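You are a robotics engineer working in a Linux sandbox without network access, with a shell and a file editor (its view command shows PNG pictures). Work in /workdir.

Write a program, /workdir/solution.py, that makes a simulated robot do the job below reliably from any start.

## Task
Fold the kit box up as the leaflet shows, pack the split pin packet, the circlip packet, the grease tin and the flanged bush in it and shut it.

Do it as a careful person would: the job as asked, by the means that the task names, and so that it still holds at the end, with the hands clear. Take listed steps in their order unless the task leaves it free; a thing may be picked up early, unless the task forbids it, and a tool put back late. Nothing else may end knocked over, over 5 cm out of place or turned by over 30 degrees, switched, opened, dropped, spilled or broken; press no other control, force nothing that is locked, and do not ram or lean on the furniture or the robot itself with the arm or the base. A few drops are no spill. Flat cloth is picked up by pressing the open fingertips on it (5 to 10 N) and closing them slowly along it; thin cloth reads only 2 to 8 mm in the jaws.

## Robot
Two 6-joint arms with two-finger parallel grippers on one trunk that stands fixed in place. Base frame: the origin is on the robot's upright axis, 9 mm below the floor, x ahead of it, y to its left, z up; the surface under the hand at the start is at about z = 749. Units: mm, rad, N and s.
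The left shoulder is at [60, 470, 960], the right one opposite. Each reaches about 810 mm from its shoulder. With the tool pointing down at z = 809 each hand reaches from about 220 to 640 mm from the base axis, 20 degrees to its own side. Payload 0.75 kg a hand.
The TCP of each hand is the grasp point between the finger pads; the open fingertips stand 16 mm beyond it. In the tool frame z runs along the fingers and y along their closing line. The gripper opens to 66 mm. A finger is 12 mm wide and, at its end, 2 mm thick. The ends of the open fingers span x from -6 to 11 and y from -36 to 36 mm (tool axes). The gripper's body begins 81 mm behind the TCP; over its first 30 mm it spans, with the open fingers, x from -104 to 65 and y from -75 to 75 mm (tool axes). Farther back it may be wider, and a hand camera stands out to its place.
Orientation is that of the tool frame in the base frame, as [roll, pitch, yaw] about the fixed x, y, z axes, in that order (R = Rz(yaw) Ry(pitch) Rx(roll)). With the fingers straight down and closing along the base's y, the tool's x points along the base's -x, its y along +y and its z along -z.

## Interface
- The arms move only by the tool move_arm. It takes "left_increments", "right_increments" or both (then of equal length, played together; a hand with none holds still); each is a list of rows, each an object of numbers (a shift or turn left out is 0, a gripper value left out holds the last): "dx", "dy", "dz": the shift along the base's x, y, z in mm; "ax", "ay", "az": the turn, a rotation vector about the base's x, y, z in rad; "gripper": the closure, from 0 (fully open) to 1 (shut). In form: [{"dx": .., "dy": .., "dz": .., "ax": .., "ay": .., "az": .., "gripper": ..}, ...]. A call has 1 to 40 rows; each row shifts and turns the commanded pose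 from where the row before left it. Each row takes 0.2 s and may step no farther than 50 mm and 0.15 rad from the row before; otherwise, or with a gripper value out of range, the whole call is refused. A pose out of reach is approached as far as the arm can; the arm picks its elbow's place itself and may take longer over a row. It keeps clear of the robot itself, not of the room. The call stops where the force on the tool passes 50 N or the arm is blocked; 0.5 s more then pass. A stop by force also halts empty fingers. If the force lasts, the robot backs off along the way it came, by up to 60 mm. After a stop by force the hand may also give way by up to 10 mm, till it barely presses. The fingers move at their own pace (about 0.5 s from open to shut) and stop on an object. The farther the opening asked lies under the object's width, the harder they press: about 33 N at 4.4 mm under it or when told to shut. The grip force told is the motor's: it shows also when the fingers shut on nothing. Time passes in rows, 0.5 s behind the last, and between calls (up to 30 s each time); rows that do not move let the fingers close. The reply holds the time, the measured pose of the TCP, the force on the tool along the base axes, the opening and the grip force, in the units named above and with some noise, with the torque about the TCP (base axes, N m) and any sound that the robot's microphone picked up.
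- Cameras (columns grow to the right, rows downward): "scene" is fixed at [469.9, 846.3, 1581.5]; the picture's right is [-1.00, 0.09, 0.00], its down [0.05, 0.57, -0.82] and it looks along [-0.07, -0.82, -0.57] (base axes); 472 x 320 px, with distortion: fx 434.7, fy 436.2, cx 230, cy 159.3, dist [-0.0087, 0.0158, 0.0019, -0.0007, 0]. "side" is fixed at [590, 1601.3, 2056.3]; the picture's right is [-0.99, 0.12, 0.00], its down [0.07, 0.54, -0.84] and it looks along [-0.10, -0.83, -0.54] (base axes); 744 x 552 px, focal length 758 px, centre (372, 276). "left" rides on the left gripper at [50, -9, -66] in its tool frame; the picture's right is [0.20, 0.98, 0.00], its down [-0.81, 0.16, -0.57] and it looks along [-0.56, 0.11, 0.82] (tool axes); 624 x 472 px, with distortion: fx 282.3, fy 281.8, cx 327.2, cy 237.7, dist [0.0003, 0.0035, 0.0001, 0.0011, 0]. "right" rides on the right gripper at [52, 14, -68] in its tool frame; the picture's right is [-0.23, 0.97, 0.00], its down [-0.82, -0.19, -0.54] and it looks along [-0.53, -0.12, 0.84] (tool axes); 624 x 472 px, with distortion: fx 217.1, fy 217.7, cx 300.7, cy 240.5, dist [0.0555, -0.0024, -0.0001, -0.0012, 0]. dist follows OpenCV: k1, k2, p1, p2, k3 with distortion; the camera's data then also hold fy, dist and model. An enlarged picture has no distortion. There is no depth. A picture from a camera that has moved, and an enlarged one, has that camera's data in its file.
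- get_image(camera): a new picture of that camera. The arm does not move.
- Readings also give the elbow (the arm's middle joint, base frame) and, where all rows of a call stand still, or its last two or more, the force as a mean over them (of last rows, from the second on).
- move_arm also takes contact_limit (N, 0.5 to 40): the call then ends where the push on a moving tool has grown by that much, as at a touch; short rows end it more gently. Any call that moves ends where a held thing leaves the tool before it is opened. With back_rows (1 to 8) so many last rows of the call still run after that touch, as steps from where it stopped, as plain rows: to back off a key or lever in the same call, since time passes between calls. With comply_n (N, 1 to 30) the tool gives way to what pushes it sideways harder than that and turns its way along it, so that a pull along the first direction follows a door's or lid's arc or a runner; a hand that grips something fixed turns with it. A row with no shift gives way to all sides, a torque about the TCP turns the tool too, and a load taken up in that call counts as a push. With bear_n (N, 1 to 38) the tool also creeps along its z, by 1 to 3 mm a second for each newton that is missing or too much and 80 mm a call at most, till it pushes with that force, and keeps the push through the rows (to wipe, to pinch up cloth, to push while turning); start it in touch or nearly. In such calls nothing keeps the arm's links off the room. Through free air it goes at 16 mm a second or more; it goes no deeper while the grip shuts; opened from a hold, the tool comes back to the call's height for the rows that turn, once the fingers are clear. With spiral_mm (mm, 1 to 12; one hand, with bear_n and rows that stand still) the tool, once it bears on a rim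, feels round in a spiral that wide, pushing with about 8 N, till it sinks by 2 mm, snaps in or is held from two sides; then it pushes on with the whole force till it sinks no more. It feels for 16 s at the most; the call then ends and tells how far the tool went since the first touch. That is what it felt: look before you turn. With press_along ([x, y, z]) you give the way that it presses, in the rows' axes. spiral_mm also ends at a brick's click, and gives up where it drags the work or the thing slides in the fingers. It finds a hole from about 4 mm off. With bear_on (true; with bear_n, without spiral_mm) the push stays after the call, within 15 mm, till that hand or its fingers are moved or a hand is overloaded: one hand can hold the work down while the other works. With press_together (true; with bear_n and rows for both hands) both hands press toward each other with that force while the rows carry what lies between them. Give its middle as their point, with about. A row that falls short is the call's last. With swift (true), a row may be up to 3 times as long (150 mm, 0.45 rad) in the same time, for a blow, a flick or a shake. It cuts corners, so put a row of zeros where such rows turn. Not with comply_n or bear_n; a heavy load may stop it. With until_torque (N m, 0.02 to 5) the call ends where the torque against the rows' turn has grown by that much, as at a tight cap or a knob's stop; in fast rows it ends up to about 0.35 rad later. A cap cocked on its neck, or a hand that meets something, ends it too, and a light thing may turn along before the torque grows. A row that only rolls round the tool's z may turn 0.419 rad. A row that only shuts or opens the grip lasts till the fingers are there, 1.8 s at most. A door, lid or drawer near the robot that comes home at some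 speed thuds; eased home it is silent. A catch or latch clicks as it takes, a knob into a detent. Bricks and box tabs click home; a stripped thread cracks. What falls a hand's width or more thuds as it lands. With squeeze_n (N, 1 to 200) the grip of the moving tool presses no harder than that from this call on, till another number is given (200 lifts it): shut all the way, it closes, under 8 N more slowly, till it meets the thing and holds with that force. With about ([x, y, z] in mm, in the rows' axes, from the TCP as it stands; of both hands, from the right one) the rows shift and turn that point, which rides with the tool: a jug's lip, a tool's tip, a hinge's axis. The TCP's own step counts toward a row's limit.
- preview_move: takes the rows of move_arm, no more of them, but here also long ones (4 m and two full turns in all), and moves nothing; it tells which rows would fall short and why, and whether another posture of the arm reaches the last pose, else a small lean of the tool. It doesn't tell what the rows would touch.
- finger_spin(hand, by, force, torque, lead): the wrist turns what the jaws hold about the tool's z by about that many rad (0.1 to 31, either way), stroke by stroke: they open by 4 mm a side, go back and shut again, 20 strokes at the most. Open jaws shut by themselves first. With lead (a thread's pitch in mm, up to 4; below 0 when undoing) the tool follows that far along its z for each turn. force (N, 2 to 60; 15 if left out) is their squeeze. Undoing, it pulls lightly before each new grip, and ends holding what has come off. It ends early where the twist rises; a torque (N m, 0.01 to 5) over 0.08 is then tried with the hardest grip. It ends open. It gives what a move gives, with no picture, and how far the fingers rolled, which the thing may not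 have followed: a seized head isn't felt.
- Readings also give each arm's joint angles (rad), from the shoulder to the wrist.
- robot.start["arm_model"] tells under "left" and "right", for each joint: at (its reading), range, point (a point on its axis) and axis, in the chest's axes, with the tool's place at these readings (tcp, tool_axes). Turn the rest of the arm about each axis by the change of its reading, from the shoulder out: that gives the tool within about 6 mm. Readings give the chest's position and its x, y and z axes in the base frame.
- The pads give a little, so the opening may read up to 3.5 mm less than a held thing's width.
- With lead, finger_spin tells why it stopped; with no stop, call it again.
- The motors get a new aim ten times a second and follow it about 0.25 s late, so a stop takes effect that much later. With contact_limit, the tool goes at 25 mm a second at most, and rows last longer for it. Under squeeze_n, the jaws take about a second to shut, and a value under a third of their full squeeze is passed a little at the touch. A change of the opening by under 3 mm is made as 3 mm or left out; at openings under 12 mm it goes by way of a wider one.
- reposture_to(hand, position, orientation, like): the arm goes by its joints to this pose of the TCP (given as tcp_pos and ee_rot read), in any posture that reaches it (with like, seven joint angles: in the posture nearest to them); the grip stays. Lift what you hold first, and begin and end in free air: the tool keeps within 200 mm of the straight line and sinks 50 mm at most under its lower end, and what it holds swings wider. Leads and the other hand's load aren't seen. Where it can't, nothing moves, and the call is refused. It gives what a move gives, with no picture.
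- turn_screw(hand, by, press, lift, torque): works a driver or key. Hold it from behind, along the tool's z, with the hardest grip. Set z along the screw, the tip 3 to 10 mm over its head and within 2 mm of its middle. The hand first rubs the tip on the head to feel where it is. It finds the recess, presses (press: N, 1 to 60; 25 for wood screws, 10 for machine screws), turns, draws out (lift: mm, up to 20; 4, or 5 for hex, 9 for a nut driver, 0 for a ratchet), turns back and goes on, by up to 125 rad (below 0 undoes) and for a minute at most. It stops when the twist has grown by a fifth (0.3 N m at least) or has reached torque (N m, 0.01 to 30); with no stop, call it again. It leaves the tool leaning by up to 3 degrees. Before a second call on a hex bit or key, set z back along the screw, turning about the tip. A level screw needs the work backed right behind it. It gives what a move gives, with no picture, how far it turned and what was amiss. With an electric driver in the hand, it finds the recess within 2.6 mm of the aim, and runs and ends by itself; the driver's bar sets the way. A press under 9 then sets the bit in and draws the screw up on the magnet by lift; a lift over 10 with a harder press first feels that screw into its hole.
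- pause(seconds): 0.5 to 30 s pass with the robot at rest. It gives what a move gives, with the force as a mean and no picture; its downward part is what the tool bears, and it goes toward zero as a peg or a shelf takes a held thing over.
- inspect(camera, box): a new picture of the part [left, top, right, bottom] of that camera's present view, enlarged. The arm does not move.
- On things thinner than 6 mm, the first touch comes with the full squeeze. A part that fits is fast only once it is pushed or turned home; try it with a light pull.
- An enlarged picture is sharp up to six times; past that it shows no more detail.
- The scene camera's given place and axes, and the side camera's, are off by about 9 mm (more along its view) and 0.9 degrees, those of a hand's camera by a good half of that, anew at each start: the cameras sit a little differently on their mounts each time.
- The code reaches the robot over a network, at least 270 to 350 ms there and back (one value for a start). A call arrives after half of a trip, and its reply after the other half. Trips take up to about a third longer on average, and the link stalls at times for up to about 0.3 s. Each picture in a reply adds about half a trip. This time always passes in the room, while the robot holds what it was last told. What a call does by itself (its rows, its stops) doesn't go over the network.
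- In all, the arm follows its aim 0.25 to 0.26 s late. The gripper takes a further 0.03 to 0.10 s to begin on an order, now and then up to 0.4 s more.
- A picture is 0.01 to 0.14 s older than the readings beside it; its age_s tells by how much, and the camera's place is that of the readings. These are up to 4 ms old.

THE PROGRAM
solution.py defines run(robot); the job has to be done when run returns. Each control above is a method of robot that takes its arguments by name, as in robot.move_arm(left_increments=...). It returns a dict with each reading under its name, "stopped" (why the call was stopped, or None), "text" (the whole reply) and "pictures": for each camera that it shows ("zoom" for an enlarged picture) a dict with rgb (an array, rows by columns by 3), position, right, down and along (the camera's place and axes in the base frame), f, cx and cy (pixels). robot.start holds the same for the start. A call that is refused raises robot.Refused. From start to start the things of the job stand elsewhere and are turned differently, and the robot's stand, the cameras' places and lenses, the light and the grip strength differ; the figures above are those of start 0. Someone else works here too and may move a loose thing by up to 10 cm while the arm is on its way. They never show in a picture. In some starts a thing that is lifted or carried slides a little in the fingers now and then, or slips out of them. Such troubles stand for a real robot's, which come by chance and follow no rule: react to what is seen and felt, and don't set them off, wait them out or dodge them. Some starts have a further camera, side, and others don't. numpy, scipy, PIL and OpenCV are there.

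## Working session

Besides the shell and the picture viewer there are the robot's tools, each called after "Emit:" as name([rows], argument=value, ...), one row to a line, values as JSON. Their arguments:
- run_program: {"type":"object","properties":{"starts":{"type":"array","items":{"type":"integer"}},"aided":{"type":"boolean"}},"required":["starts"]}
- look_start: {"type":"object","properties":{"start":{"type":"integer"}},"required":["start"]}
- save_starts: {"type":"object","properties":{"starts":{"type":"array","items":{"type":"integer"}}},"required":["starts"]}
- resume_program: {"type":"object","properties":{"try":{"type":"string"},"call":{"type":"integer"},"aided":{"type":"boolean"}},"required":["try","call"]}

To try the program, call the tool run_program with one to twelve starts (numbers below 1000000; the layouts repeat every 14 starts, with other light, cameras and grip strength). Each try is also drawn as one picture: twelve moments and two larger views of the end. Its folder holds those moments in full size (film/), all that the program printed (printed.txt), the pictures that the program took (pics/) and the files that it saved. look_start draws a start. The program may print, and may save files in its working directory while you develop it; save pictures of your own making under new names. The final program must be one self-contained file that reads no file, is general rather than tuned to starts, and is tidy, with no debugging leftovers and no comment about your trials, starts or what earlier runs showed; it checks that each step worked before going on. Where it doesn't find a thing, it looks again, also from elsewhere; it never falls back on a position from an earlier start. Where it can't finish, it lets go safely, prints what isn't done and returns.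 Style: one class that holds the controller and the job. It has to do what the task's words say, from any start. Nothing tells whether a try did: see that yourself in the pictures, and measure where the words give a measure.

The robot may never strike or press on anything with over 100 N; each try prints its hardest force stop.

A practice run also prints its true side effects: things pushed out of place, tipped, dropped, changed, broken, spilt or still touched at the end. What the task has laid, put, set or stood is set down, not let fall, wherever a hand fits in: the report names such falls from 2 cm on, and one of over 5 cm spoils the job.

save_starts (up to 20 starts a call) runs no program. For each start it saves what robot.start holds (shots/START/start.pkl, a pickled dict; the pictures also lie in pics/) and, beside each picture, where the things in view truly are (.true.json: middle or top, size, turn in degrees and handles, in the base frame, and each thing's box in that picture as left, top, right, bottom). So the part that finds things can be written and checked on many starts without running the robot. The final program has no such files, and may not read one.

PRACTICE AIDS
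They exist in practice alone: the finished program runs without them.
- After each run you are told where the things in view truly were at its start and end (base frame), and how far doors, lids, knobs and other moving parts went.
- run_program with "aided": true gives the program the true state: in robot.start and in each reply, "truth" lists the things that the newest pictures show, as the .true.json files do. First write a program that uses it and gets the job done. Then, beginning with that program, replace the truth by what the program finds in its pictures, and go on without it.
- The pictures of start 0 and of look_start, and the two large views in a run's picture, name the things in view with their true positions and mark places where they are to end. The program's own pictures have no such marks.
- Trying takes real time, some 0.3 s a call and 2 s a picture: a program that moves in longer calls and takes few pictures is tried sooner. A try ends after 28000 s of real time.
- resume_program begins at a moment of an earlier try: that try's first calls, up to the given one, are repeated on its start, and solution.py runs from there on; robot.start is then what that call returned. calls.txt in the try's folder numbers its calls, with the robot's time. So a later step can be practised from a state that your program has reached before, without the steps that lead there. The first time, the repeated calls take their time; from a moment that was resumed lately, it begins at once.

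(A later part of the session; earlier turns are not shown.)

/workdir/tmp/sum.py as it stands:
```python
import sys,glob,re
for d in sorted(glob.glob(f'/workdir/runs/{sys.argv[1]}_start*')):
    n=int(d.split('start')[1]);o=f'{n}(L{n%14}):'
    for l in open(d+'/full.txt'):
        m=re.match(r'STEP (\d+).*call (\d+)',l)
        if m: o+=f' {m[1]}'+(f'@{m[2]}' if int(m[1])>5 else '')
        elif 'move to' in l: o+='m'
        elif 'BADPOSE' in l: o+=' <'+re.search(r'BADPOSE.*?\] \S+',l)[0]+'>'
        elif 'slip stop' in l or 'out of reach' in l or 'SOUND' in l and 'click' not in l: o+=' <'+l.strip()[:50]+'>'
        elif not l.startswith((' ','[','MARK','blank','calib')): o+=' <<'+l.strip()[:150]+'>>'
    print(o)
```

Emit:
run_program(starts=[266,268,270,274,275,276,285,286], aided=true)

```text
start 266: the program ran to its end; ended at 1714 s after 781 calls; force stops 1, the hardest at 50 N; side effects: none; picture: runs/115_start266/film.png
truly, at the start (base frame, mm): kit box middle [269.0, -138.0, 750.0], turned -136.0 degrees; split pin packet middle [563.0, -13.0, 761.0], turned -57.0 degrees; kit box inside top [270.0, -139.0, 752.0], turned -136.0 degrees; circlip packet middle [510.0, -68.0, 761.0], turned -140.0 degrees; grease tin middle [493.0, 52.0, 761.0], turned -48.0 degrees; flanged bush middle [419.0, 29.0, 762.0], turned 90.0 degrees; kit box left front ear middle [292.0, 20.0, 750.0], turned to -0.0 degrees (shut 90.0, open 0.0); kit box left side middle [360.0, -51.0, 750.0], turned to 0.0 degrees (shut 90.0, open 0.0); service kit tray middle [506.0, 17.0, 755.0], turned -134.0 degrees; kit box lid middle [399.0, -273.0, 750.0], turned to 0.0 degrees (shut 90.0, open 0.0); kit box lid flap middle [458.0, -336.0, 750.0], turned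 to 0.0 degrees (shut 90.0, open 0.0); kit box front wall middle [202.0, -68.0, 750.0], turned to -0.0 degrees (shut 90.0, open 0.0); kit box wall top middle [183.0, -48.0, 750.0], turned to -0.0 degrees (shut 90.0, open 0.0); kit box left back ear middle [426.0, -120.0, 750.0], turned to 0.0 degrees (shut 90.0, open 0.0); kit box inner wall middle [164.0, -29.0, 750.0], turned to -0.0 degrees (shut 90.0, open 0.0); kit box right lid wing middle [317.0, -355.0, 750.0], turned to 0.0 degrees (shut 90.0, open 0.0)
truly, at the end (base frame, mm): kit box middle [315.0, -139.0, 750.0], turned -156.0 degrees; split pin packet middle [274.0, -181.0, 760.0], turned -74.0 degrees; kit box inside top [316.0, -140.0, 752.0], turned -156.0 degrees; circlip packet middle [362.0, -120.0, 760.0], turned -72.0 degrees; grease tin middle [305.0, -120.0, 760.0], turned 19.0 degrees; flanged bush middle [328.0, -174.0, 761.0], turned -52.0 degrees; kit box right back ear middle [275.0, -232.0, 775.0], turned to 89.4 degrees (shut 90.0, open 0.0); kit box back wall middle [344.0, -205.0, 775.0], turned to 87.4 degrees (shut 90.0, open 0.0); kit box leaflet middle [428.0, -633.0, 881.0], turned -146.0 degrees; kit box lid middle [318.0, -145.0, 800.0], turned to 92.0 degrees (shut 90.0, open 0.0); kit box left back ear middle [411.0, -171.0, 775.0], turned to 89.4 degrees (shut 90.0, open 0.0); kit box right lid wing middle [230.0, -181.0, 781.0], turned to 97.9 degrees (shut 90.0, open 0.0); kit box right side middle [222.0, -180.0, 775.0], turned to 89.2 degrees (shut 90.0, open 0.0); kit box left lid wing middle [403.0, -104.0, 781.0], turned to 99.0 degrees (shut 90.0, open 0.0); kit box left side middle [408.0, -97.0, 775.0], turned to 89.2 degrees (shut 90.0, open 0.0); kit box wall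 top middle [287.0, -76.0, 799.0], turned to 84.8 degrees (shut 90.0, open 0.0)
truly, parts that move: kit box left front ear turns from 90 (shut) to 0 (open) degrees: -0 at the start, -18.6 to 134.3 on the way, 89.6 at the end; kit box left side turns from 90 (shut) to 0 (open) degrees: 0 at the start, 0 to 144.4 on the way, 89.2 at the end; kit box lid turns from 90 (shut) to 0 (open) degrees: 0 at the start, -0.8 to 92 on the way, 92 at the end; kit box lid flap turns from 90 (shut) to 0 (open) degrees: 0 at the start, 0 to 106.3 on the way, 87.6 at the end; kit box front wall turns from 90 (shut) to 0 (open) degrees: -0 at the start, -1.4 to 91.6 on the way, 89.4 at the end; kit box wall top turns from 90 (shut) to 0 (open) degrees: -0 at the start, -0.1 to 90.4 on the way, 84.8 at the end; kit box left back ear turns from 90 (shut) to 0 (open) degrees: 0 at the start, -19 to 138.2 on the way, 89.4 at the end; kit box inner wall turns from 90 (shut) to 0 (open) degrees: -0 at the start, -0 to 111.8 on the way, 94.4 at the end
fold the right side: a move was stopped in row 3 (right hand): the force on the tool passed its limit at 50 N
DONE {'Rbe': 89, 'back': 87, 'lid': 92, 'Lbe': 89, 'Rw': 98, 'Rs': 89, 'Lw': 99, 'Ls': 89, 'top': 85}

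start 268: the program ran to its end; ended at 1634 s after 773 calls; force stops 0; side effects: none; picture: runs/115_start268/film.png
truly, at the start (base frame, mm): kit box middle [290.0, -85.0, 749.0], turned -145.0 degrees; split pin packet middle [536.0, 150.0, 761.0], turned 52.0 degrees; kit box inside top [291.0, -86.0, 751.0], turned -145.0 degrees; circlip packet middle [494.0, 91.0, 761.0], turned -48.0 degrees; grease tin middle [477.0, 223.0, 760.0], turned 92.0 degrees; flanged bush middle [405.0, 114.0, 760.0], turned 146.0 degrees; service kit tray middle [470.0, 144.0, 754.0], turned -133.0 degrees; kit box front wall middle [234.0, -6.0, 749.0], turned to -0.0 degrees (shut 90.0, open 0.0); kit box wall top middle [218.0, 17.0, 749.0], turned to -0.0 degrees (shut 90.0, open 0.0); kit box back wall middle [345.0, -164.0, 749.0], turned to -0.0 degrees (shut 90.0, open 0.0); kit box right side middle [186.0, -157.0, 749.0], turned to 0.0 degrees (shut 90.0, open 0.0); kit box left side middle [393.0, -12.0, 749.0], turned to 0.0 degrees (shut 90.0, open 0.0); kit box inner wall middle [202.0, 39.0, 749.0], turned to -0.0 degrees (shut 90.0, open 0.0); kit box left front ear middle [337.0, 67.0, 749.0], turned to -0.0 degrees (shut 90.0, open 0.0); kit box right back ear middle [242.0, -236.0, 749.0], turned to 0.0 degrees (shut 90.0, open 0.0); kit box left back ear middle [448.0, -91.0, 749.0], turned to 0.0 degrees (shut 90.0, open 0.0)
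truly, at the end (base frame, mm): kit box middle [320.0, -101.0, 749.0], turned -149.0 degrees; split pin packet middle [277.0, -133.0, 760.0], turned 115.0 degrees; kit box inside top [321.0, -102.0, 751.0], turned -149.0 degrees; circlip packet middle [371.0, -77.0, 760.0], turned -53.0 degrees; grease tin middle [336.0, -128.0, 760.0], turned 2.0 degrees; flanged bush middle [309.0, -82.0, 760.0], turned -140.0 degrees; kit box right back ear middle [292.0, -198.0, 774.0], turned to 89.4 degrees (shut 90.0, open 0.0); kit box back wall middle [357.0, -163.0, 774.0], turned to 87.5 degrees (shut 90.0, open 0.0); kit box leaflet middle [565.0, -568.0, 880.0], turned -135.0 degrees; kit box right lid wing middle [242.0, -153.0, 779.0], turned to 99.3 degrees (shut 90.0, open 0.0); service kit tray middle [470.0, 144.0, 754.0], turned -133.0 degrees; kit box lid middle [324.0, -107.0, 797.0], turned to 93.5 degrees (shut 90.0, open 0.0); kit box right side middle [233.0, -153.0, 774.0], turned to 89.4 degrees (shut 90.0, open 0.0); kit box left back ear middle [419.0, -122.0, 774.0], turned to 89.4 degrees (shut 90.0, open 0.0); kit box left front ear middle [348.0, -5.0, 774.0], turned to 89.6 degrees (shut 90.0, open 0.0); kit box left lid wing middle [403.0, -57.0, 779.0], turned to 100.3 degrees (shut 90.0, open 0.0)
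truly, parts that move: kit box front wall turns from 90 (shut) to 0 (open) degrees: -0 at the start, -1.7 to 91.4 on the way, 89.4 at the end; kit box wall top turns from 90 (shut) to 0 (open) degrees: -0 at the start, -0.1 to 98.3 on the way, 89.3 at the end; kit box back wall turns from 90 (shut) to 0 (open) degrees: -0 at the start, -0.6 to 90.2 on the way, 87.5 at the end; kit box right side turns from 90 (shut) to 0 (open) degrees: 0 at the start, 0 to 148.3 on the way, 89.4 at the end; kit box left side turns from 90 (shut) to 0 (open) degrees: 0 at the start, 0 to 143.4 on the way, 89.4 at the end; kit box inner wall turns from 90 (shut) to 0 (open) degrees: -0 at the start, -0 to 112.2 on the way, 89.9 at the end; kit box left front ear turns from 90 (shut) to 0 (open) degrees: -0 at the start, -15.8 to 137.4 on the way, 89.6 at the end; kit box right back ear turns from 90 (shut) to 0 (open) degrees: 0 at the start, -28 to 137 on the way, 89.4 at the end
pack part 4 of 4: the left hand has no hold
DONE {'Rbe': 89, 'back': 88, 'Rw': 99, 'lid': 94, 'Rs': 89, 'Lbe': 89, 'Lfe': 90, 'Lw': 100}

start 270: the program ran to its end; ended at 1535 s after 722 calls; force stops 0; side effects: none; picture: runs/115_start270/film.png
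truly, at the start (base frame, mm): kit box middle [301.0, -158.0, 740.0], turned -121.0 degrees; split pin packet middle [557.0, 77.0, 751.0], turned 38.0 degrees; kit box inside top [303.0, -159.0, 741.0], turned -121.0 degrees; circlip packet middle [501.0, 16.0, 751.0], turned -132.0 degrees; grease tin middle [454.0, 165.0, 751.0], turned 116.0 degrees; flanged bush middle [426.0, 80.0, 752.0], turned -53.0 degrees; kit box back wall middle [383.0, -208.0, 740.0], turned to -0.0 degrees (shut 90.0, open 0.0); kit box lid middle [461.0, -256.0, 740.0], turned to 0.0 degrees (shut 90.0, open 0.0); kit box left back ear middle [449.0, -101.0, 740.0], turned to 0.0 degrees (shut 90.0, open 0.0); kit box right back ear middle [317.0, -316.0, 740.0], turned to 0.0 degrees (shut 90.0, open 0.0); kit box left side middle [367.0, -51.0, 740.0], turned to 0.0 degrees (shut 90.0, open 0.0); kit box right side middle [235.0, -266.0, 740.0], turned to 0.0 degrees (shut 90.0, open 0.0); kit box left lid wing middle [524.0, -159.0, 740.0], turned to 0.0 degrees (shut 90.0, open 0.0); kit box right lid wing middle [403.0, -356.0, 740.0], turned to 0.0 degrees (shut 90.0, open 0.0); kit box front wall middle [219.0, -108.0, 740.0], turned to -0.0 degrees (shut 90.0, open 0.0); kit box left front ear middle [284.0, 0.0, 740.0], turned to -0.0 degrees (shut 90.0, open 0.0)
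truly, at the end (base frame, mm): kit box middle [324.0, -115.0, 740.0], turned -151.0 degrees; split pin packet middle [280.0, -143.0, 750.0], turned -53.0 degrees; kit box inside top [325.0, -116.0, 741.0], turned -151.0 degrees; circlip packet middle [370.0, -91.0, 750.0], turned 124.0 degrees; grease tin middle [337.0, -139.0, 750.0], turned -64.0 degrees; flanged bush middle [314.0, -92.0, 751.0], turned 23.0 degrees; kit box right back ear middle [292.0, -210.0, 764.0], turned to 89.4 degrees (shut 90.0, open 0.0); kit box back wall middle [359.0, -178.0, 764.0], turned to 87.4 degrees (shut 90.0, open 0.0); kit box lid middle [328.0, -121.0, 789.0], turned to 92.0 degrees (shut 90.0, open 0.0); kit box right lid wing middle [244.0, -163.0, 771.0], turned to 99.4 degrees (shut 90.0, open 0.0); kit box right side middle [235.0, -163.0, 764.0], turned to 89.5 degrees (shut 90.0, open 0.0); kit box leaflet middle [549.0, -611.0, 871.0], turned -140.0 degrees; kit box left back ear middle [422.0, -139.0, 764.0], turned to 89.4 degrees (shut 90.0, open 0.0); kit box left lid wing middle [408.0, -73.0, 771.0], turned to 100.6 degrees (shut 90.0, open 0.0); kit box wall top middle [291.0, -55.0, 789.0], turned to 92.6 degrees (shut 90.0, open 0.0); kit box right front ear middle [228.0, -89.0, 764.0], turned to 89.6 degrees (shut 90.0, open 0.0)
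truly, parts that move: kit box back wall turns from 90 (shut) to 0 (open) degrees: -0 at the start, -0.7 to 90.5 on the way, 87.4 at the end; kit box lid turns from 90 (shut) to 0 (open) degrees: 0 at the start, -1 to 92 on the way, 92 at the end; kit box left back ear turns from 90 (shut) to 0 (open) degrees: 0 at the start, -16.9 to 137.8 on the way, 89.4 at the end; kit box right back ear turns from 90 (shut) to 0 (open) degrees: 0 at the start, -11.9 to 136.9 on the way, 89.4 at the end; kit box left side turns from 90 (shut) to 0 (open) degrees: 0 at the start, 0 to 143.9 on the way, 89.5 at the end; kit box right side turns from 90 (shut) to 0 (open) degrees: 0 at the start, 0 to 142 on the way, 89.5 at the end; kit box left lid wing turns from 90 (shut) to 0 (open) degrees: 0 at the start, 0 to 172 on the way, 100.6 at the end; kit box right lid wing turns from 90 (shut) to 0 (open) degrees: 0 at the start, 0 to 172 on the way, 99.4 at the end
DONE {'Rbe': 89, 'back': 87, 'lid': 92, 'Rw': 99, 'Rs': 90, 'Lbe': 89, 'Lw': 101, 'top': 93, 'Rfe': 90}

start 274: the program ran to its end; ended at 1500 s after 697 calls; force stops 0; side effects: none; picture: runs/115_start274/film.png
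truly, at the start (base frame, mm): kit box middle [341.0, -181.0, 751.0], turned -128.0 degrees; split pin packet middle [534.0, 71.0, 762.0], turned -177.0 degrees; kit box inside top [343.0, -182.0, 752.0], turned -128.0 degrees; circlip packet middle [486.0, -7.0, 761.0], turned -80.0 degrees; grease tin middle [404.0, 54.0, 762.0], turned 139.0 degrees; flanged bush middle [476.0, 135.0, 761.0], turned -98.0 degrees; kit box front wall middle [266.0, -121.0, 751.0], turned to -0.0 degrees (shut 90.0, open 0.0); kit box wall top middle [244.0, -104.0, 751.0], turned to -0.0 degrees (shut 90.0, open 0.0); kit box left side middle [420.0, -82.0, 751.0], turned to 0.0 degrees (shut 90.0, open 0.0); kit box inner wall middle [223.0, -87.0, 751.0], turned to -0.0 degrees (shut 90.0, open 0.0); kit box left front ear middle [343.0, -22.0, 751.0], turned to -0.0 degrees (shut 90.0, open 0.0); kit box back wall middle [417.0, -241.0, 751.0], turned to -0.0 degrees (shut 90.0, open 0.0); kit box right side middle [263.0, -280.0, 751.0], turned to 0.0 degrees (shut 90.0, open 0.0); kit box right front ear middle [187.0, -219.0, 751.0], turned to -0.0 degrees (shut 90.0, open 0.0); kit box left back ear middle [495.0, -142.0, 751.0], turned to 0.0 degrees (shut 90.0, open 0.0); kit box right back ear middle [338.0, -339.0, 751.0], turned to 0.0 degrees (shut 90.0, open 0.0)
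truly, at the end (base frame, mm): kit box middle [358.0, -128.0, 751.0], turned -146.0 degrees; split pin packet middle [411.0, -109.0, 761.0], turned 130.0 degrees; kit box inside top [359.0, -130.0, 752.0], turned -146.0 degrees; circlip packet middle [321.0, -171.0, 761.0], turned -63.0 degrees; grease tin middle [374.0, -154.0, 761.0], turned -1.0 degrees; flanged bush middle [349.0, -114.0, 760.0], turned -73.0 degrees; kit box right back ear middle [336.0, -227.0, 775.0], turned to 89.4 degrees (shut 90.0, open 0.0); kit box back wall middle [399.0, -188.0, 775.0], turned to 87.5 degrees (shut 90.0, open 0.0); kit box right lid wing middle [283.0, -185.0, 781.0], turned to 98.4 degrees (shut 90.0, open 0.0); kit box right side middle [274.0, -186.0, 775.0], turned to 89.2 degrees (shut 90.0, open 0.0); kit box lid middle [362.0, -134.0, 800.0], turned to 92.5 degrees (shut 90.0, open 0.0); kit box leaflet middle [616.0, -547.0, 882.0], turned -135.0 degrees; kit box left back ear middle [458.0, -143.0, 775.0], turned to 89.4 degrees (shut 90.0, open 0.0); kit box right front ear middle [260.0, -113.0, 776.0], turned to 89.6 degrees (shut 90.0, open 0.0); kit box wall top middle [320.0, -72.0, 800.0], turned to 87.4 degrees (shut 90.0, open 0.0); kit box lid flap middle [324.0, -79.0, 779.0], turned to 87.1 degrees (shut 90.0, open 0.0)
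truly, parts that move: kit box front wall turns from 90 (shut) to 0 (open) degrees: -0 at the start, -0.9 to 91.6 on the way, 89.4 at the end; kit box wall top turns from 90 (shut) to 0 (open) degrees: -0 at the start, -0.2 to 97.2 on the way, 87.4 at the end; kit box left side turns from 90 (shut) to 0 (open) degrees: 0 at the start, 0 to 143.1 on the way, 89.2 at the end; kit box inner wall turns from 90 (shut) to 0 (open) degrees: -0 at the start, -0 to 110.1 on the way, 91.7 at the end; kit box left front ear turns from 90 (shut) to 0 (open) degrees: -0 at the start, -14.7 to 138 on the way, 89.6 at the end; kit box back wall turns from 90 (shut) to 0 (open) degrees: -0 at the start, -0.7 to 90.5 on the way, 87.5 at the end; kit box right side turns from 90 (shut) to 0 (open) degrees: 0 at the start, 0 to 146.8 on the way, 89.2 at the end; kit box right front ear turns from 90 (shut) to 0 (open) degrees: -0 at the start, -27.9 to 137.4 on the way, 89.6 at the end
DONE {'Rbe': 89, 'back': 88, 'Rw': 98, 'Rs': 89, 'lid': 92, 'Lbe': 89, 'Rfe': 90, 'top': 87, 'flap': 87}

start 275: the program ran to its end; ended at 1654 s after 748 calls; force stops 0; side effects: none; picture: runs/115_start275/film.png
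truly, at the start (base frame, mm): kit box middle [357.0, -153.0, 744.0], turned -129.0 degrees; split pin packet middle [605.0, 50.0, 756.0], turned 35.0 degrees; kit box inside top [358.0, -154.0, 746.0], turned -129.0 degrees; circlip packet middle [527.0, -5.0, 756.0], turned -157.0 degrees; grease tin middle [524.0, 129.0, 755.0], turned -94.0 degrees; flanged bush middle [470.0, 72.0, 756.0], turned -56.0 degrees; kit box back wall middle [432.0, -213.0, 744.0], turned to -0.0 degrees (shut 90.0, open 0.0); kit box right side middle [277.0, -251.0, 744.0], turned to 0.0 degrees (shut 90.0, open 0.0); kit box front wall middle [282.0, -92.0, 744.0], turned to -0.0 degrees (shut 90.0, open 0.0); kit box right back ear middle [352.0, -311.0, 744.0], turned to 0.0 degrees (shut 90.0, open 0.0); kit box left side middle [436.0, -55.0, 744.0], turned to 0.0 degrees (shut 90.0, open 0.0); kit box left back ear middle [510.0, -115.0, 744.0], turned to 0.0 degrees (shut 90.0, open 0.0); kit box lid middle [502.0, -271.0, 744.0], turned to 0.0 degrees (shut 90.0, open 0.0); kit box wall top middle [260.0, -75.0, 744.0], turned to -0.0 degrees (shut 90.0, open 0.0); kit box left front ear middle [360.0, 7.0, 744.0], turned to -0.0 degrees (shut 90.0, open 0.0); kit box right front ear middle [202.0, -189.0, 744.0], turned to -0.0 degrees (shut 90.0, open 0.0)
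truly, at the end (base frame, mm): kit box middle [323.0, -113.0, 744.0], turned -145.0 degrees; split pin packet middle [281.0, -150.0, 755.0], turned -62.0 degrees; kit box inside top [324.0, -115.0, 746.0], turned -145.0 degrees; circlip packet middle [378.0, -100.0, 755.0], turned -60.0 degrees; grease tin middle [308.0, -92.0, 755.0], turned -99.0 degrees; flanged bush middle [337.0, -140.0, 755.0], turned -120.0 degrees; kit box right back ear middle [302.0, -212.0, 769.0], turned to 89.4 degrees (shut 90.0, open 0.0); kit box back wall middle [365.0, -173.0, 769.0], turned to 87.5 degrees (shut 90.0, open 0.0); kit box leaflet middle [513.0, -613.0, 875.0], turned -145.0 degrees; kit box right lid wing middle [249.0, -171.0, 775.0], turned to 99.2 degrees (shut 90.0, open 0.0); kit box right side middle [240.0, -172.0, 769.0], turned to 89.2 degrees (shut 90.0, open 0.0); kit box lid middle [328.0, -119.0, 793.0], turned to 92.6 degrees (shut 90.0, open 0.0); kit box left back ear middle [424.0, -127.0, 769.0], turned to 89.4 degrees (shut 90.0, open 0.0); kit box right front ear middle [225.0, -99.0, 769.0], turned to 89.6 degrees (shut 90.0, open 0.0); kit box wall top middle [284.0, -57.0, 793.0], turned to 89.7 degrees (shut 90.0, open 0.0); kit box left lid wing middle [403.0, -63.0, 775.0], turned to 99.6 degrees (shut 90.0, open 0.0)
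truly, parts that move: kit box back wall turns from 90 (shut) to 0 (open) degrees: -0 at the start, -0.6 to 90.5 on the way, 87.5 at the end; kit box right side turns from 90 (shut) to 0 (open) degrees: 0 at the start, 0 to 146.9 on the way, 89.2 at the end; kit box front wall turns from 90 (shut) to 0 (open) degrees: -0 at the start, -0.2 to 91.8 on the way, 89.4 at the end; kit box right back ear turns from 90 (shut) to 0 (open) degrees: 0 at the start, -24.3 to 137.4 on the way, 89.4 at the end; kit box left side turns from 90 (shut) to 0 (open) degrees: 0 at the start, 0 to 145.2 on the way, 89.2 at the end; kit box left back ear turns from 90 (shut) to 0 (open) degrees: 0 at the start, -20.2 to 137.6 on the way, 89.4 at the end; kit box lid turns from 90 (shut) to 0 (open) degrees: 0 at the start, -1.3 to 92.6 on the way, 92.6 at the end; kit box wall top turns from 90 (shut) to 0 (open) degrees: -0 at the start, -0.1 to 98.3 on the way, 89.7 at the end
fold the left back ear: the right hand has no hold
DONE {'Rbe': 89, 'back': 88, 'Rw': 99, 'Rs': 89, 'lid': 93, 'Lbe': 89, 'Rfe': 90, 'top': 90, 'Lw': 100}

start 276: the program ran to its end; ended at 1656 s after 747 calls; force stops 0; side effects: none; picture: runs/115_start276/film.png
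truly, at the start (base frame, mm): kit box middle [373.0, -288.0, 734.0], turned -97.0 degrees; split pin packet middle [459.0, 75.0, 745.0], turned -105.0 degrees; kit box inside top [374.0, -288.0, 735.0], turned -97.0 degrees; circlip packet middle [419.0, -6.0, 746.0], turned 93.0 degrees; grease tin middle [335.0, 111.0, 745.0], turned 121.0 degrees; flanged bush middle [297.0, 26.0, 746.0], turned 98.0 degrees; kit box left front ear middle [291.0, -151.0, 734.0], turned to -0.0 degrees (shut 90.0, open 0.0); service kit tray middle [373.0, 54.0, 739.0], turned -100.0 degrees; kit box left side middle [388.0, -162.0, 734.0], turned to 0.0 degrees (shut 90.0, open 0.0); kit box front wall middle [277.0, -276.0, 734.0], turned to -0.0 degrees (shut 90.0, open 0.0); kit box wall top middle [249.0, -273.0, 734.0], turned to -0.0 degrees (shut 90.0, open 0.0); kit box inner wall middle [222.0, -270.0, 734.0], turned to -0.0 degrees (shut 90.0, open 0.0); kit box left back ear middle [483.0, -174.0, 734.0], turned to 0.0 degrees (shut 90.0, open 0.0); kit box back wall middle [468.0, -299.0, 734.0], turned to -0.0 degrees (shut 90.0, open 0.0); kit box right front ear middle [261.0, -401.0, 734.0], turned to -0.0 degrees (shut 90.0, open 0.0); kit box right side middle [357.0, -413.0, 734.0], turned to 0.0 degrees (shut 90.0, open 0.0)
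truly, at the end (base frame, mm): kit box middle [313.0, -205.0, 734.0], turned -135.0 degrees; split pin packet middle [366.0, -184.0, 745.0], turned 141.0 degrees; kit box inside top [314.0, -206.0, 735.0], turned -135.0 degrees; circlip packet middle [277.0, -249.0, 745.0], turned 142.0 degrees; grease tin middle [295.0, -188.0, 744.0], turned -166.0 degrees; kit box right back ear middle [309.0, -306.0, 759.0], turned to 89.4 degrees (shut 90.0, open 0.0); kit box back wall middle [364.0, -256.0, 759.0], turned to 87.4 degrees (shut 90.0, open 0.0); kit box lid middle [318.0, -210.0, 784.0], turned to 91.8 degrees (shut 90.0, open 0.0); kit box right lid wing middle [249.0, -275.0, 766.0], turned to 99.1 degrees (shut 90.0, open 0.0); kit box right side middle [241.0, -277.0, 759.0], turned to 89.5 degrees (shut 90.0, open 0.0); kit box left back ear middle [414.0, -201.0, 759.0], turned to 89.4 degrees (shut 90.0, open 0.0); kit box wall top middle [264.0, -157.0, 783.0], turned to 91.9 degrees (shut 90.0, open 0.0); kit box right front ear middle [213.0, -208.0, 759.0], turned to 89.6 degrees (shut 90.0, open 0.0); kit box lid flap middle [270.0, -163.0, 765.0], turned to 87.7 degrees (shut 90.0, open 0.0); kit box left lid wing middle [382.0, -141.0, 766.0], turned to 99.7 degrees (shut 90.0, open 0.0); kit box inner wall middle [267.0, -159.0, 759.0], turned to 87.3 degrees (shut 90.0, open 0.0)
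truly, parts that move: kit box left front ear turns from 90 (shut) to 0 (open) degrees: -0 at the start, -11.5 to 135.5 on the way, 89.6 at the end; kit box left side turns from 90 (shut) to 0 (open) degrees: 0 at the start, 0 to 141.6 on the way, 89.5 at the end; kit box front wall turns from 90 (shut) to 0 (open) degrees: -0 at the start, -0.5 to 91.4 on the way, 89.4 at the end; kit box wall top turns from 90 (shut) to 0 (open) degrees: -0 at the start, -0.1 to 98.3 on the way, 91.9 at the end; kit box inner wall turns from 90 (shut) to 0 (open) degrees: -0 at the start, -0 to 111.4 on the way, 87.3 at the end; kit box left back ear turns from 90 (shut) to 0 (open) degrees: 0 at the start, -11.7 to 137.9 on the way, 89.4 at the end; kit box back wall turns from 90 (shut) to 0 (open) degrees: -0 at the start, -0.9 to 90.5 on the way, 87.4 at the end; kit box right front ear turns from 90 (shut) to 0 (open) degrees: -0 at the start, -22.6 to 138.3 on the way, 89.6 at the end
pack part 1 of 4: the part is not where it was
DONE {'Rbe': 89, 'back': 87, 'lid': 92, 'Rw': 99, 'Rs': 90, 'Lbe': 89, 'top': 92, 'Rfe': 90, 'flap': 88, 'Lw': 100}

start 285: the program ran to its end; ended at 1973 s after 902 calls; force stops 0; side effects: none; picture: runs/115_start285/film.png
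truly, at the start (base frame, mm): kit box middle [402.0, -78.0, 745.0], turned -121.0 degrees; split pin packet middle [548.0, 155.0, 755.0], turned -171.0 degrees; kit box inside top [403.0, -78.0, 746.0], turned -121.0 degrees; circlip packet middle [515.0, 91.0, 755.0], turned -79.0 degrees; grease tin middle [466.0, 187.0, 755.0], turned -158.0 degrees; flanged bush middle [432.0, 129.0, 756.0], turned -48.0 degrees; kit box left front ear middle [384.0, 81.0, 745.0], turned to -0.0 degrees (shut 90.0, open 0.0); service kit tray middle [492.0, 156.0, 750.0], turned -121.0 degrees; kit box left side middle [467.0, 30.0, 745.0], turned to 0.0 degrees (shut 90.0, open 0.0); kit box right front ear middle [253.0, -135.0, 745.0], turned to -0.0 degrees (shut 90.0, open 0.0); kit box front wall middle [319.0, -28.0, 745.0], turned to -0.0 degrees (shut 90.0, open 0.0); kit box wall top middle [295.0, -13.0, 745.0], turned to -0.0 degrees (shut 90.0, open 0.0); kit box inner wall middle [272.0, 1.0, 745.0], turned to -0.0 degrees (shut 90.0, open 0.0); kit box right side middle [336.0, -185.0, 745.0], turned to 0.0 degrees (shut 90.0, open 0.0); kit box left back ear middle [549.0, -20.0, 745.0], turned to 0.0 degrees (shut 90.0, open 0.0); kit box right back ear middle [418.0, -235.0, 745.0], turned to 0.0 degrees (shut 90.0, open 0.0)
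truly, at the end (base frame, mm): kit box middle [349.0, -114.0, 745.0], turned -150.0 degrees; split pin packet middle [300.0, -137.0, 755.0], turned 127.0 degrees; kit box inside top [350.0, -116.0, 746.0], turned -150.0 degrees; circlip packet middle [397.0, -91.0, 755.0], turned -53.0 degrees; grease tin middle [366.0, -140.0, 755.0], turned 100.0 degrees; flanged bush middle [339.0, -94.0, 756.0], turned 29.0 degrees; kit box right back ear middle [319.0, -211.0, 770.0], turned to 89.4 degrees (shut 90.0, open 0.0); kit box back wall middle [386.0, -177.0, 769.0], turned to 87.4 degrees (shut 90.0, open 0.0); kit box right lid wing middle [270.0, -165.0, 776.0], turned to 99.2 degrees (shut 90.0, open 0.0); kit box lid middle [353.0, -120.0, 794.0], turned to 91.9 degrees (shut 90.0, open 0.0); kit box right side middle [261.0, -165.0, 769.0], turned to 89.1 degrees (shut 90.0, open 0.0); kit box left back ear middle [448.0, -136.0, 770.0], turned to 89.4 degrees (shut 90.0, open 0.0); kit box leaflet middle [681.0, -495.0, 876.0], turned -123.0 degrees; kit box right front ear middle [252.0, -91.0, 770.0], turned to 89.6 degrees (shut 90.0, open 0.0); kit box wall top middle [315.0, -55.0, 794.0], turned to 83.0 degrees (shut 90.0, open 0.0); kit box left lid wing middle [432.0, -70.0, 776.0], turned to 99.8 degrees (shut 90.0, open 0.0)
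truly, parts that move: kit box left front ear turns from 90 (shut) to 0 (open) degrees: -0 at the start, -27.3 to 137.7 on the way, 89.6 at the end; kit box left side turns from 90 (shut) to 0 (open) degrees: 0 at the start, 0 to 147.7 on the way, 89.1 at the end; kit box right front ear turns from 90 (shut) to 0 (open) degrees: -0 at the start, -25.1 to 137.5 on the way, 89.6 at the end; kit box front wall turns from 90 (shut) to 0 (open) degrees: -0 at the start, -1.1 to 91.3 on the way, 89.4 at the end; kit box wall top turns from 90 (shut) to 0 (open) degrees: -0 at the start, -0.1 to 96.7 on the way, 83 at the end; kit box inner wall turns from 90 (shut) to 0 (open) degrees: -0 at the start, -0 to 118.8 on the way, 96.1 at the end; kit box right side turns from 90 (shut) to 0 (open) degrees: 0 at the start, 0 to 146.9 on the way, 89.1 at the end; kit box left back ear turns from 90 (shut) to 0 (open) degrees: 0 at the start, -27.6 to 137.7 on the way, 89.4 at the end
fold the right front ear: the right hand has no hold
fold the right front ear: the right hand has no hold
fold the right front ear: the right hand has no hold
DONE {'Rbe': 89, 'back': 87, 'Rw': 99, 'lid': 92, 'Rs': 89, 'Lbe': 89, 'Rfe': 90, 'top': 83, 'Lw': 100}

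start 286: the program ran to its end; ended at 2000 s after 983 calls; force stops 0; side effects: none; picture: runs/115_start286/film.png
truly, at the start (base frame, mm): kit box middle [302.0, -199.0, 747.0], turned -142.0 degrees; split pin packet middle [549.0, 12.0, 758.0], turned 42.0 degrees; kit box inside top [303.0, -200.0, 748.0], turned -142.0 degrees; circlip packet middle [476.0, -65.0, 758.0], turned 83.0 degrees; grease tin middle [420.0, 16.0, 758.0], turned 122.0 degrees; flanged bush middle [469.0, 54.0, 758.0], turned 75.0 degrees; kit box lid middle [417.0, -347.0, 747.0], turned to 0.0 degrees (shut 90.0, open 0.0); kit box back wall middle [361.0, -275.0, 747.0], turned to -0.0 degrees (shut 90.0, open 0.0); kit box left lid wing middle [510.0, -278.0, 747.0], turned to 0.0 degrees (shut 90.0, open 0.0); kit box left back ear middle [461.0, -197.0, 747.0], turned to 0.0 degrees (shut 90.0, open 0.0); kit box lid flap middle [470.0, -415.0, 747.0], turned to 0.0 degrees (shut 90.0, open 0.0); kit box left front ear middle [342.0, -44.0, 747.0], turned to -0.0 degrees (shut 90.0, open 0.0); service kit tray middle [469.0, 11.0, 752.0], turned -135.0 degrees; kit box right lid wing middle [328.0, -420.0, 747.0], turned to 0.0 degrees (shut 90.0, open 0.0); kit box right back ear middle [261.0, -351.0, 747.0], turned to 0.0 degrees (shut 90.0, open 0.0); kit box left side middle [402.0, -121.0, 747.0], turned to 0.0 degrees (shut 90.0, open 0.0)
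truly, at the end (base frame, mm): kit box middle [317.0, -182.0, 747.0], turned -134.0 degrees; split pin packet middle [287.0, -226.0, 757.0], turned 141.0 degrees; kit box inside top [318.0, -183.0, 748.0], turned -134.0 degrees; circlip packet middle [358.0, -148.0, 757.0], turned -37.0 degrees; grease tin middle [340.0, -203.0, 757.0], turned 0.0 degrees; flanged bush middle [299.0, -169.0, 757.0], turned 151.0 degrees; kit box right back ear middle [314.0, -283.0, 772.0], turned to 89.4 degrees (shut 90.0, open 0.0); kit box back wall middle [369.0, -233.0, 772.0], turned to 87.4 degrees (shut 90.0, open 0.0); kit box right lid wing middle [254.0, -253.0, 778.0], turned to 97.8 degrees (shut 90.0, open 0.0); kit box lid middle [322.0, -187.0, 796.0], turned to 92.4 degrees (shut 90.0, open 0.0); kit box right side middle [246.0, -256.0, 772.0], turned to 89.2 degrees (shut 90.0, open 0.0); kit box left back ear middle [418.0, -176.0, 772.0], turned to 89.4 degrees (shut 90.0, open 0.0); kit box wall top middle [267.0, -135.0, 796.0], turned to 87.9 degrees (shut 90.0, open 0.0); kit box lid flap middle [273.0, -140.0, 776.0], turned to 87.2 degrees (shut 90.0, open 0.0); kit box inner wall middle [270.0, -137.0, 772.0], turned to 91.3 degrees (shut 90.0, open 0.0); kit box leaflet middle [386.0, -689.0, 878.0], turned -140.0 degrees
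truly, parts that move: kit box lid turns from 90 (shut) to 0 (open) degrees: 0 at the start, -0.7 to 92.4 on the way, 92.4 at the end; kit box back wall turns from 90 (shut) to 0 (open) degrees: -0 at the start, -0.8 to 90.5 on the way, 87.4 at the end; kit box left lid wing turns from 90 (shut) to 0 (open) degrees: 0 at the start, 0 to 172 on the way, 98.4 at the end; kit box left back ear turns from 90 (shut) to 0 (open) degrees: 0 at the start, -17.1 to 137.9 on the way, 89.4 at the end; kit box lid flap turns from 90 (shut) to 0 (open) degrees: 0 at the start, 0 to 110.1 on the way, 87.2 at the end; kit box left front ear turns from 90 (shut) to 0 (open) degrees: -0 at the start, -17.1 to 135.4 on the way, 89.6 at the end; kit box right lid wing turns from 90 (shut) to 0 (open) degrees: 0 at the start, 0 to 172 on the way, 97.8 at the end; kit box right back ear turns from 90 (shut) to 0 (open) degrees: 0 at the start, -20.5 to 137.3 on the way, 89.4 at the end
DONE {'Rbe': 89, 'back': 87, 'Rw': 98, 'lid': 92, 'Rs': 89, 'Lbe': 89, 'top': 88, 'Rfe': 90, 'flap': 87, 'inner': 91}
```

```bash
cd /workdir; mkdir -p tmp/dev_115; cp dev/*.py tmp/dev_115/; python tmp/sum.py 115 | sed 's/@[0-9]*//g; s/<<DONE.*//'
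```

```text
266(L0): 0m 1m 2 <<fold the right side: a move was stopped in row 3 (right hand): the force on the tool passed its limit at 50 N>> 2 3 4 5 6 7m 8 9 10m 11 12 13 14 15 16m 17 
268(L2): 0mm 1 2m 3 4 5 6 7m 8 9 <slip stop 1> 10 11 12m 13 14m 15 16 <<pack part 4 of 4: the left hand has no hold>> 16m 17 
270(L4): 0 1 2m 3 4 5 6 7m 8 9 10 11 12m 13 14m 15 16 17 
274(L8): 0 1 2m 3 4 5 6 7m 8 9 10 11 12m 13 14 15 16 17 
275(L9): 0 1 2m 3 4 5 6 7m 8 9 <slip stop 14> <BADPOSE [-5.6 5.9] -2.0> <BADPOSE [ 0.4 -8.4] 2.3> 5 <<fold the left back ear: the right hand has no hold>> 10 11m 12 13 14 15m 16 16 17 
276(L10): 0 1 2 3 4m 5 6 7m 8 9m 10 11m 12 13 <<pack part 1 of 4: the part is not where it was>> 13 14 15 16 17 
285(L5): 0m 1 2 3 4 5 6 6 <<fold the right front ear: the right hand has no hold>> 6m <<fold the right front ear: the right hand has no hold>> 6 <<fold the right front ear: the right hand has no hold>> 6m <<fold the right front ear: the right hand has no hold>> 6 <<fold the right front ear: the right hand has no hold>> 6 <<fold the right front ear: the right hand has no hold>> 7m 8 9 10 11 12m 13 14m 15 16m 17 
286(L6): 0m 0m 1 2mm 2 2m 3 4 5 6 7mm <out of reach left> 8 9 <slip stop 1> 10m 10 10m 11 11 11m 12 12 13 14 15 16 17mmmm 
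```

```bash
cd /workdir; grep -B9 -A3 "passed its limit" runs/115_start266/full.txt | cut -c1-170; echo; grep -B8 -A4 "no hold" runs/115_start285/full.txt | cut -c1-170;  echo; grep -B8 -A10 "no hold" runs/115_start275/full.txt | cut -c1-170; echo; grep -B8 -A3 "no hold" runs/115_start268/full.txt | cut -c1-170
```

```text
   choose r (1, 0, 0)  18
[144] down: box[0 0 0] y0 t0 | r [121.9 -0.5 1.3] e[ 0.3 -0.5 -0.5] F[ 2 -1 11] w64 g0
[146] caught: box[0 0 0] y0 t0 | r [121.2 -0.2 0.9] e[-0.5 -0.2 -0.9] F[ 1 -2 29] w58 g7
[147] raised: box[0 0 0] y0 t0 Rs=5 | r [120.9 -0.1 3.1] e[-0.8 -0.1 -0.9] F[ 7 -1 23] w58 g9
[148] prised: box[0 0 0] y0 t0 Rs=19 | r [119.4 -0.2 9.2] e[-0.7 -0.2 -1.3] F[10 -1 24] w57 g8
[149] prised: box[0 0 0] y0 t0 Rs=27 | r [118. -0.4 12.5] e[-0.6 -0.4 -1.5] F[12 -1 29] w56 g8
[150] prised: box[0 0 0] y0 t0 Rs=43 | r [113.8 -0.2 18.3] e[-1. -0.2 -1.9] F[12 -2 31] w54 g8
[158] look 0.73: box[0 0 0] y-0 t0 Rs=18
   choose r (1, 0, 0, 0)  18
fold the right side: a move was stopped in row 3 (right hand): the force on the tool passed its limit at 50 N
[172] look 0.75: box[0 0 0] y0 t0
   choose r (0, 0)  18
[184] review: box[0 1 0] y0 t0

[186] ear: box[-1 0 0] y0 t0 Lbe=138 | r [-77.3 38.2 32.3] e[-1. -0.3 0.3] F[-5 2 -1] w2 g33
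[193] look 0.60: box[1 0 0] y0 t0 Lbe=80
STEP 6 fold the right front ear t=425 call 193
   choose r (-1, 40, 10) wrist 12
[199] ear: box[ 2 -1 0] y-1 t0 Rfe=137 | r [ 76.7 -38.3 32.3] e[0.4 0.1 0.3] F[-2 1 -3] w2 g33
[206] look 0.65 BAD Rfe 0/80: box[-1 0 0] y0 t0 Rfe=80
STEP 6 fold the right front ear t=456 call 206
   choose r (-1, 40, 10) wrist 12
fold the right front ear: the right hand has no hold
[219] look 0.69 BAD Rfe -0/80: box[1 0 0] y-0 t0
   choose r (0, 0)  18
[228] review BAD Rfe -0/80: box[0 0 0] y-0 t0
STEP 6 fold the right front ear t=500 call 228
   move to [ 410. -176.] -125 [-8, (13, 18)]
   choose r (('side', 1), 0, 1, 0)  18
[234] carried: box[-28 25 0] y-6 t0 | r [74.5 13.6 29.8] e[1.1 0.2 0.3] F[ 2 -1 0] w2 g20
[238] look 0.67 BAD Rfe 0/80: box[1 1 0] y-0 t0
   choose r (-1, 40, 0)  18
   choose l ((-80, -160), 25, -30, 90)  18
fold the right front ear: the right hand has no hold
[259] look 0.67 BAD Rfe 0/80: box[0 0 0] y0 t0
   choose r (0, 0)  18
[270] review BAD Rfe 26/80: box[0 0 0] y0 t0
STEP 6 fold the right front ear t=587 call 270
   choose r (-1, 40, 0)  18
   choose l ((-80, -160), 25, -30, 90)  18
fold the right front ear: the right hand has no hold
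[292] look 0.68 BAD Rfe 26/80: box[0 0 0] y0 t0
   choose r (0, 0)  18
[302] review BAD Rfe 26/80: box[0 0 0] y0 t0
STEP 6 fold the right front ear t=650 call 302
   move to [ 410. -152.] -160 [0, (15, 12)]
   choose r (('side', 1), 0, -1, 0)  18
[306] carried: box[-13 -8 1] y-34 t0 | r [ 71.2 -67.5 29.2] e[ 0.7 0.3 -0.2] F[ 2 -1 0] w2 g18
[310] look 0.75 BAD Rfe 26/80: box[-1 -1 0] y0 t0
   choose r (-1, 40, 0)  18
   choose l ((-80, -160), 25, -60, 90) thing 14
fold the right front ear: the right hand has no hold
[332] look 0.69 BAD Rfe 26/80: box[ 0 -1 0] y0 t0
   choose r (0, 0)  18
[343] review BAD Lbe 73/80 BAD Rfe 24/80: box[0 0 0] y1 t0
STEP 6 fold the right front ear t=733 call 343
   choose r (-1, 40, 0)  18
   choose l ((-80, -160), 25, -60, 90) thing 11
fold the right front ear: the right hand has no hold
[364] look 0.70 BAD Rfe 24/80: box[ 0 -1 0] y-0 t0
   choose r (0, 0)  18
[375] review BAD Rfe 24/80: box[-1 0 0] y-0 t0
STEP 6 fold the right front ear t=796 call 375
   choose r (-1, 40, 0)  18
   choose l ((-80, -160), 25, -60, 45) thing 9
fold the right front ear: the right hand has no hold
[396] look 0.73 BAD Rfe 48/80: box[-1 -1 0] y-0 t0
   choose r (0, 0)  18
[407] review: box[-1 0 0] y-0 t0
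STEP 7 fold the left front ear t=859 call 407

  SOUND 338 heard: click, click
[338] ridge: box[ 3 -7 0] y2 t0 inner=100 top=80 | l [-51.9 -51.8 47.9] e[-1.1 -2.6 -3.4] F[ 0 -1 20] w0 g10 | r [ 86.1 -73.1 10.2] e[ 1. -0.1 -3.3] F[-2 -1 -2] w9 g8
[338] ridge: box[ 3 -7 0] y2 t0 | l [-51.9 -51.8 47.9] e[-1.1 -2.6 -3.4] F[ 0 -1 20] w0 g10 | r [ 86.1 -73.1 10.2] e[ 1. -0.1 -3.3] F[-2 -1 -2] w9 g8
[340] ridge: box[ 4 -7 0] y2 t0 inner=91 top=88 | l [-51.7 -51.5 47.1] e[-1. -2.4 -4.2] F[-1 1 20] w0 g10 | r [ 86. -73.1 10.5] e[ 0.9 -0. -3. ] F[-1 1 0] w14 g0
[348] look 0.29 BADPOSE [ 0.4 -8.4] 2.3 BAD Lfe 72/90 BAD inner 39/89 BAD Rbe 72/79 BAD Lbe 21/79 BAD back 6/-0: box[0 8 0] y-3 t0 back=-0 inner=89 top=90
STEP 5 fold the left back ear t=782 call 348
   choose r (1, 40, 0)  18
   choose l ((-80, -160), 15, 0, 45)  18
fold the left back ear: the right hand has no hold
[370] look 0.47 BAD Lbe 21/80: box[1 0 0] y-2 t0
   choose r (0, 0)  18
[381] review: box[0 0 0] y-0 t0
STEP 10 fold the right wing t=854 call 381
   choose r (1, 14, 0)  18
[384] down: box[0 0 0] y-0 t0 | r [111.5 200.1 2. ] e[ 2.7 -0.9 0.2] F[ 1 -1 15] w66 g0
[386] caught: box[2 0 0] y-0 t0 | r [110.5 200.2 2. ] e[ 1.7 -0.8 0.1] F[ 1 -1 23] w59 g10
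[387] raised: box[1 0 0] y-0 t0 Rw=7 | r [109.7 200.3 3.8] e[ 0.9 -0.7 -0.2] F[11 -3 26] w59 g9
[388] prised: box[-5 1 0] y-0 t0 Rw=24 | r [104.4 200.6 10. ] e[-2.1 -0.4 -0.4] F[10 -1 26] w58 g7
[389] prised: box[-6 1 0] y-0 t0 Rw=34 | r [101.7 200.7 13.2] e[-3.1 -0.3 -0.5] F[ 9 -1 26] w56 g8

STEP 16 pack part 4 of 4 t=1332 call 615
   choose l (0, 0, -10, 0) limits 17
   choose l ((3, 9), 6.0, -10, -20) limits 5
   {'limits': 714}
   part [541.5 150.9] [38.3 62.9]
   choose l (0, 0, -10, 0) limits 18
   choose l ((3, 9), 6.0, -10, -20) limits 5
[626] grip: box[1 0 0] y0 t0 | l [-317.3 -127.8 10.5] e[ 0.6 -1.4 0.6] F[0 0 1] w0 g26
pack part 4 of 4: the left hand has no hold
[635] look 0.56: box[1 0 0] y0 t0
   choose r (0, 0)  18
[650] review: box[ 1 -1 0] y0 t0
```

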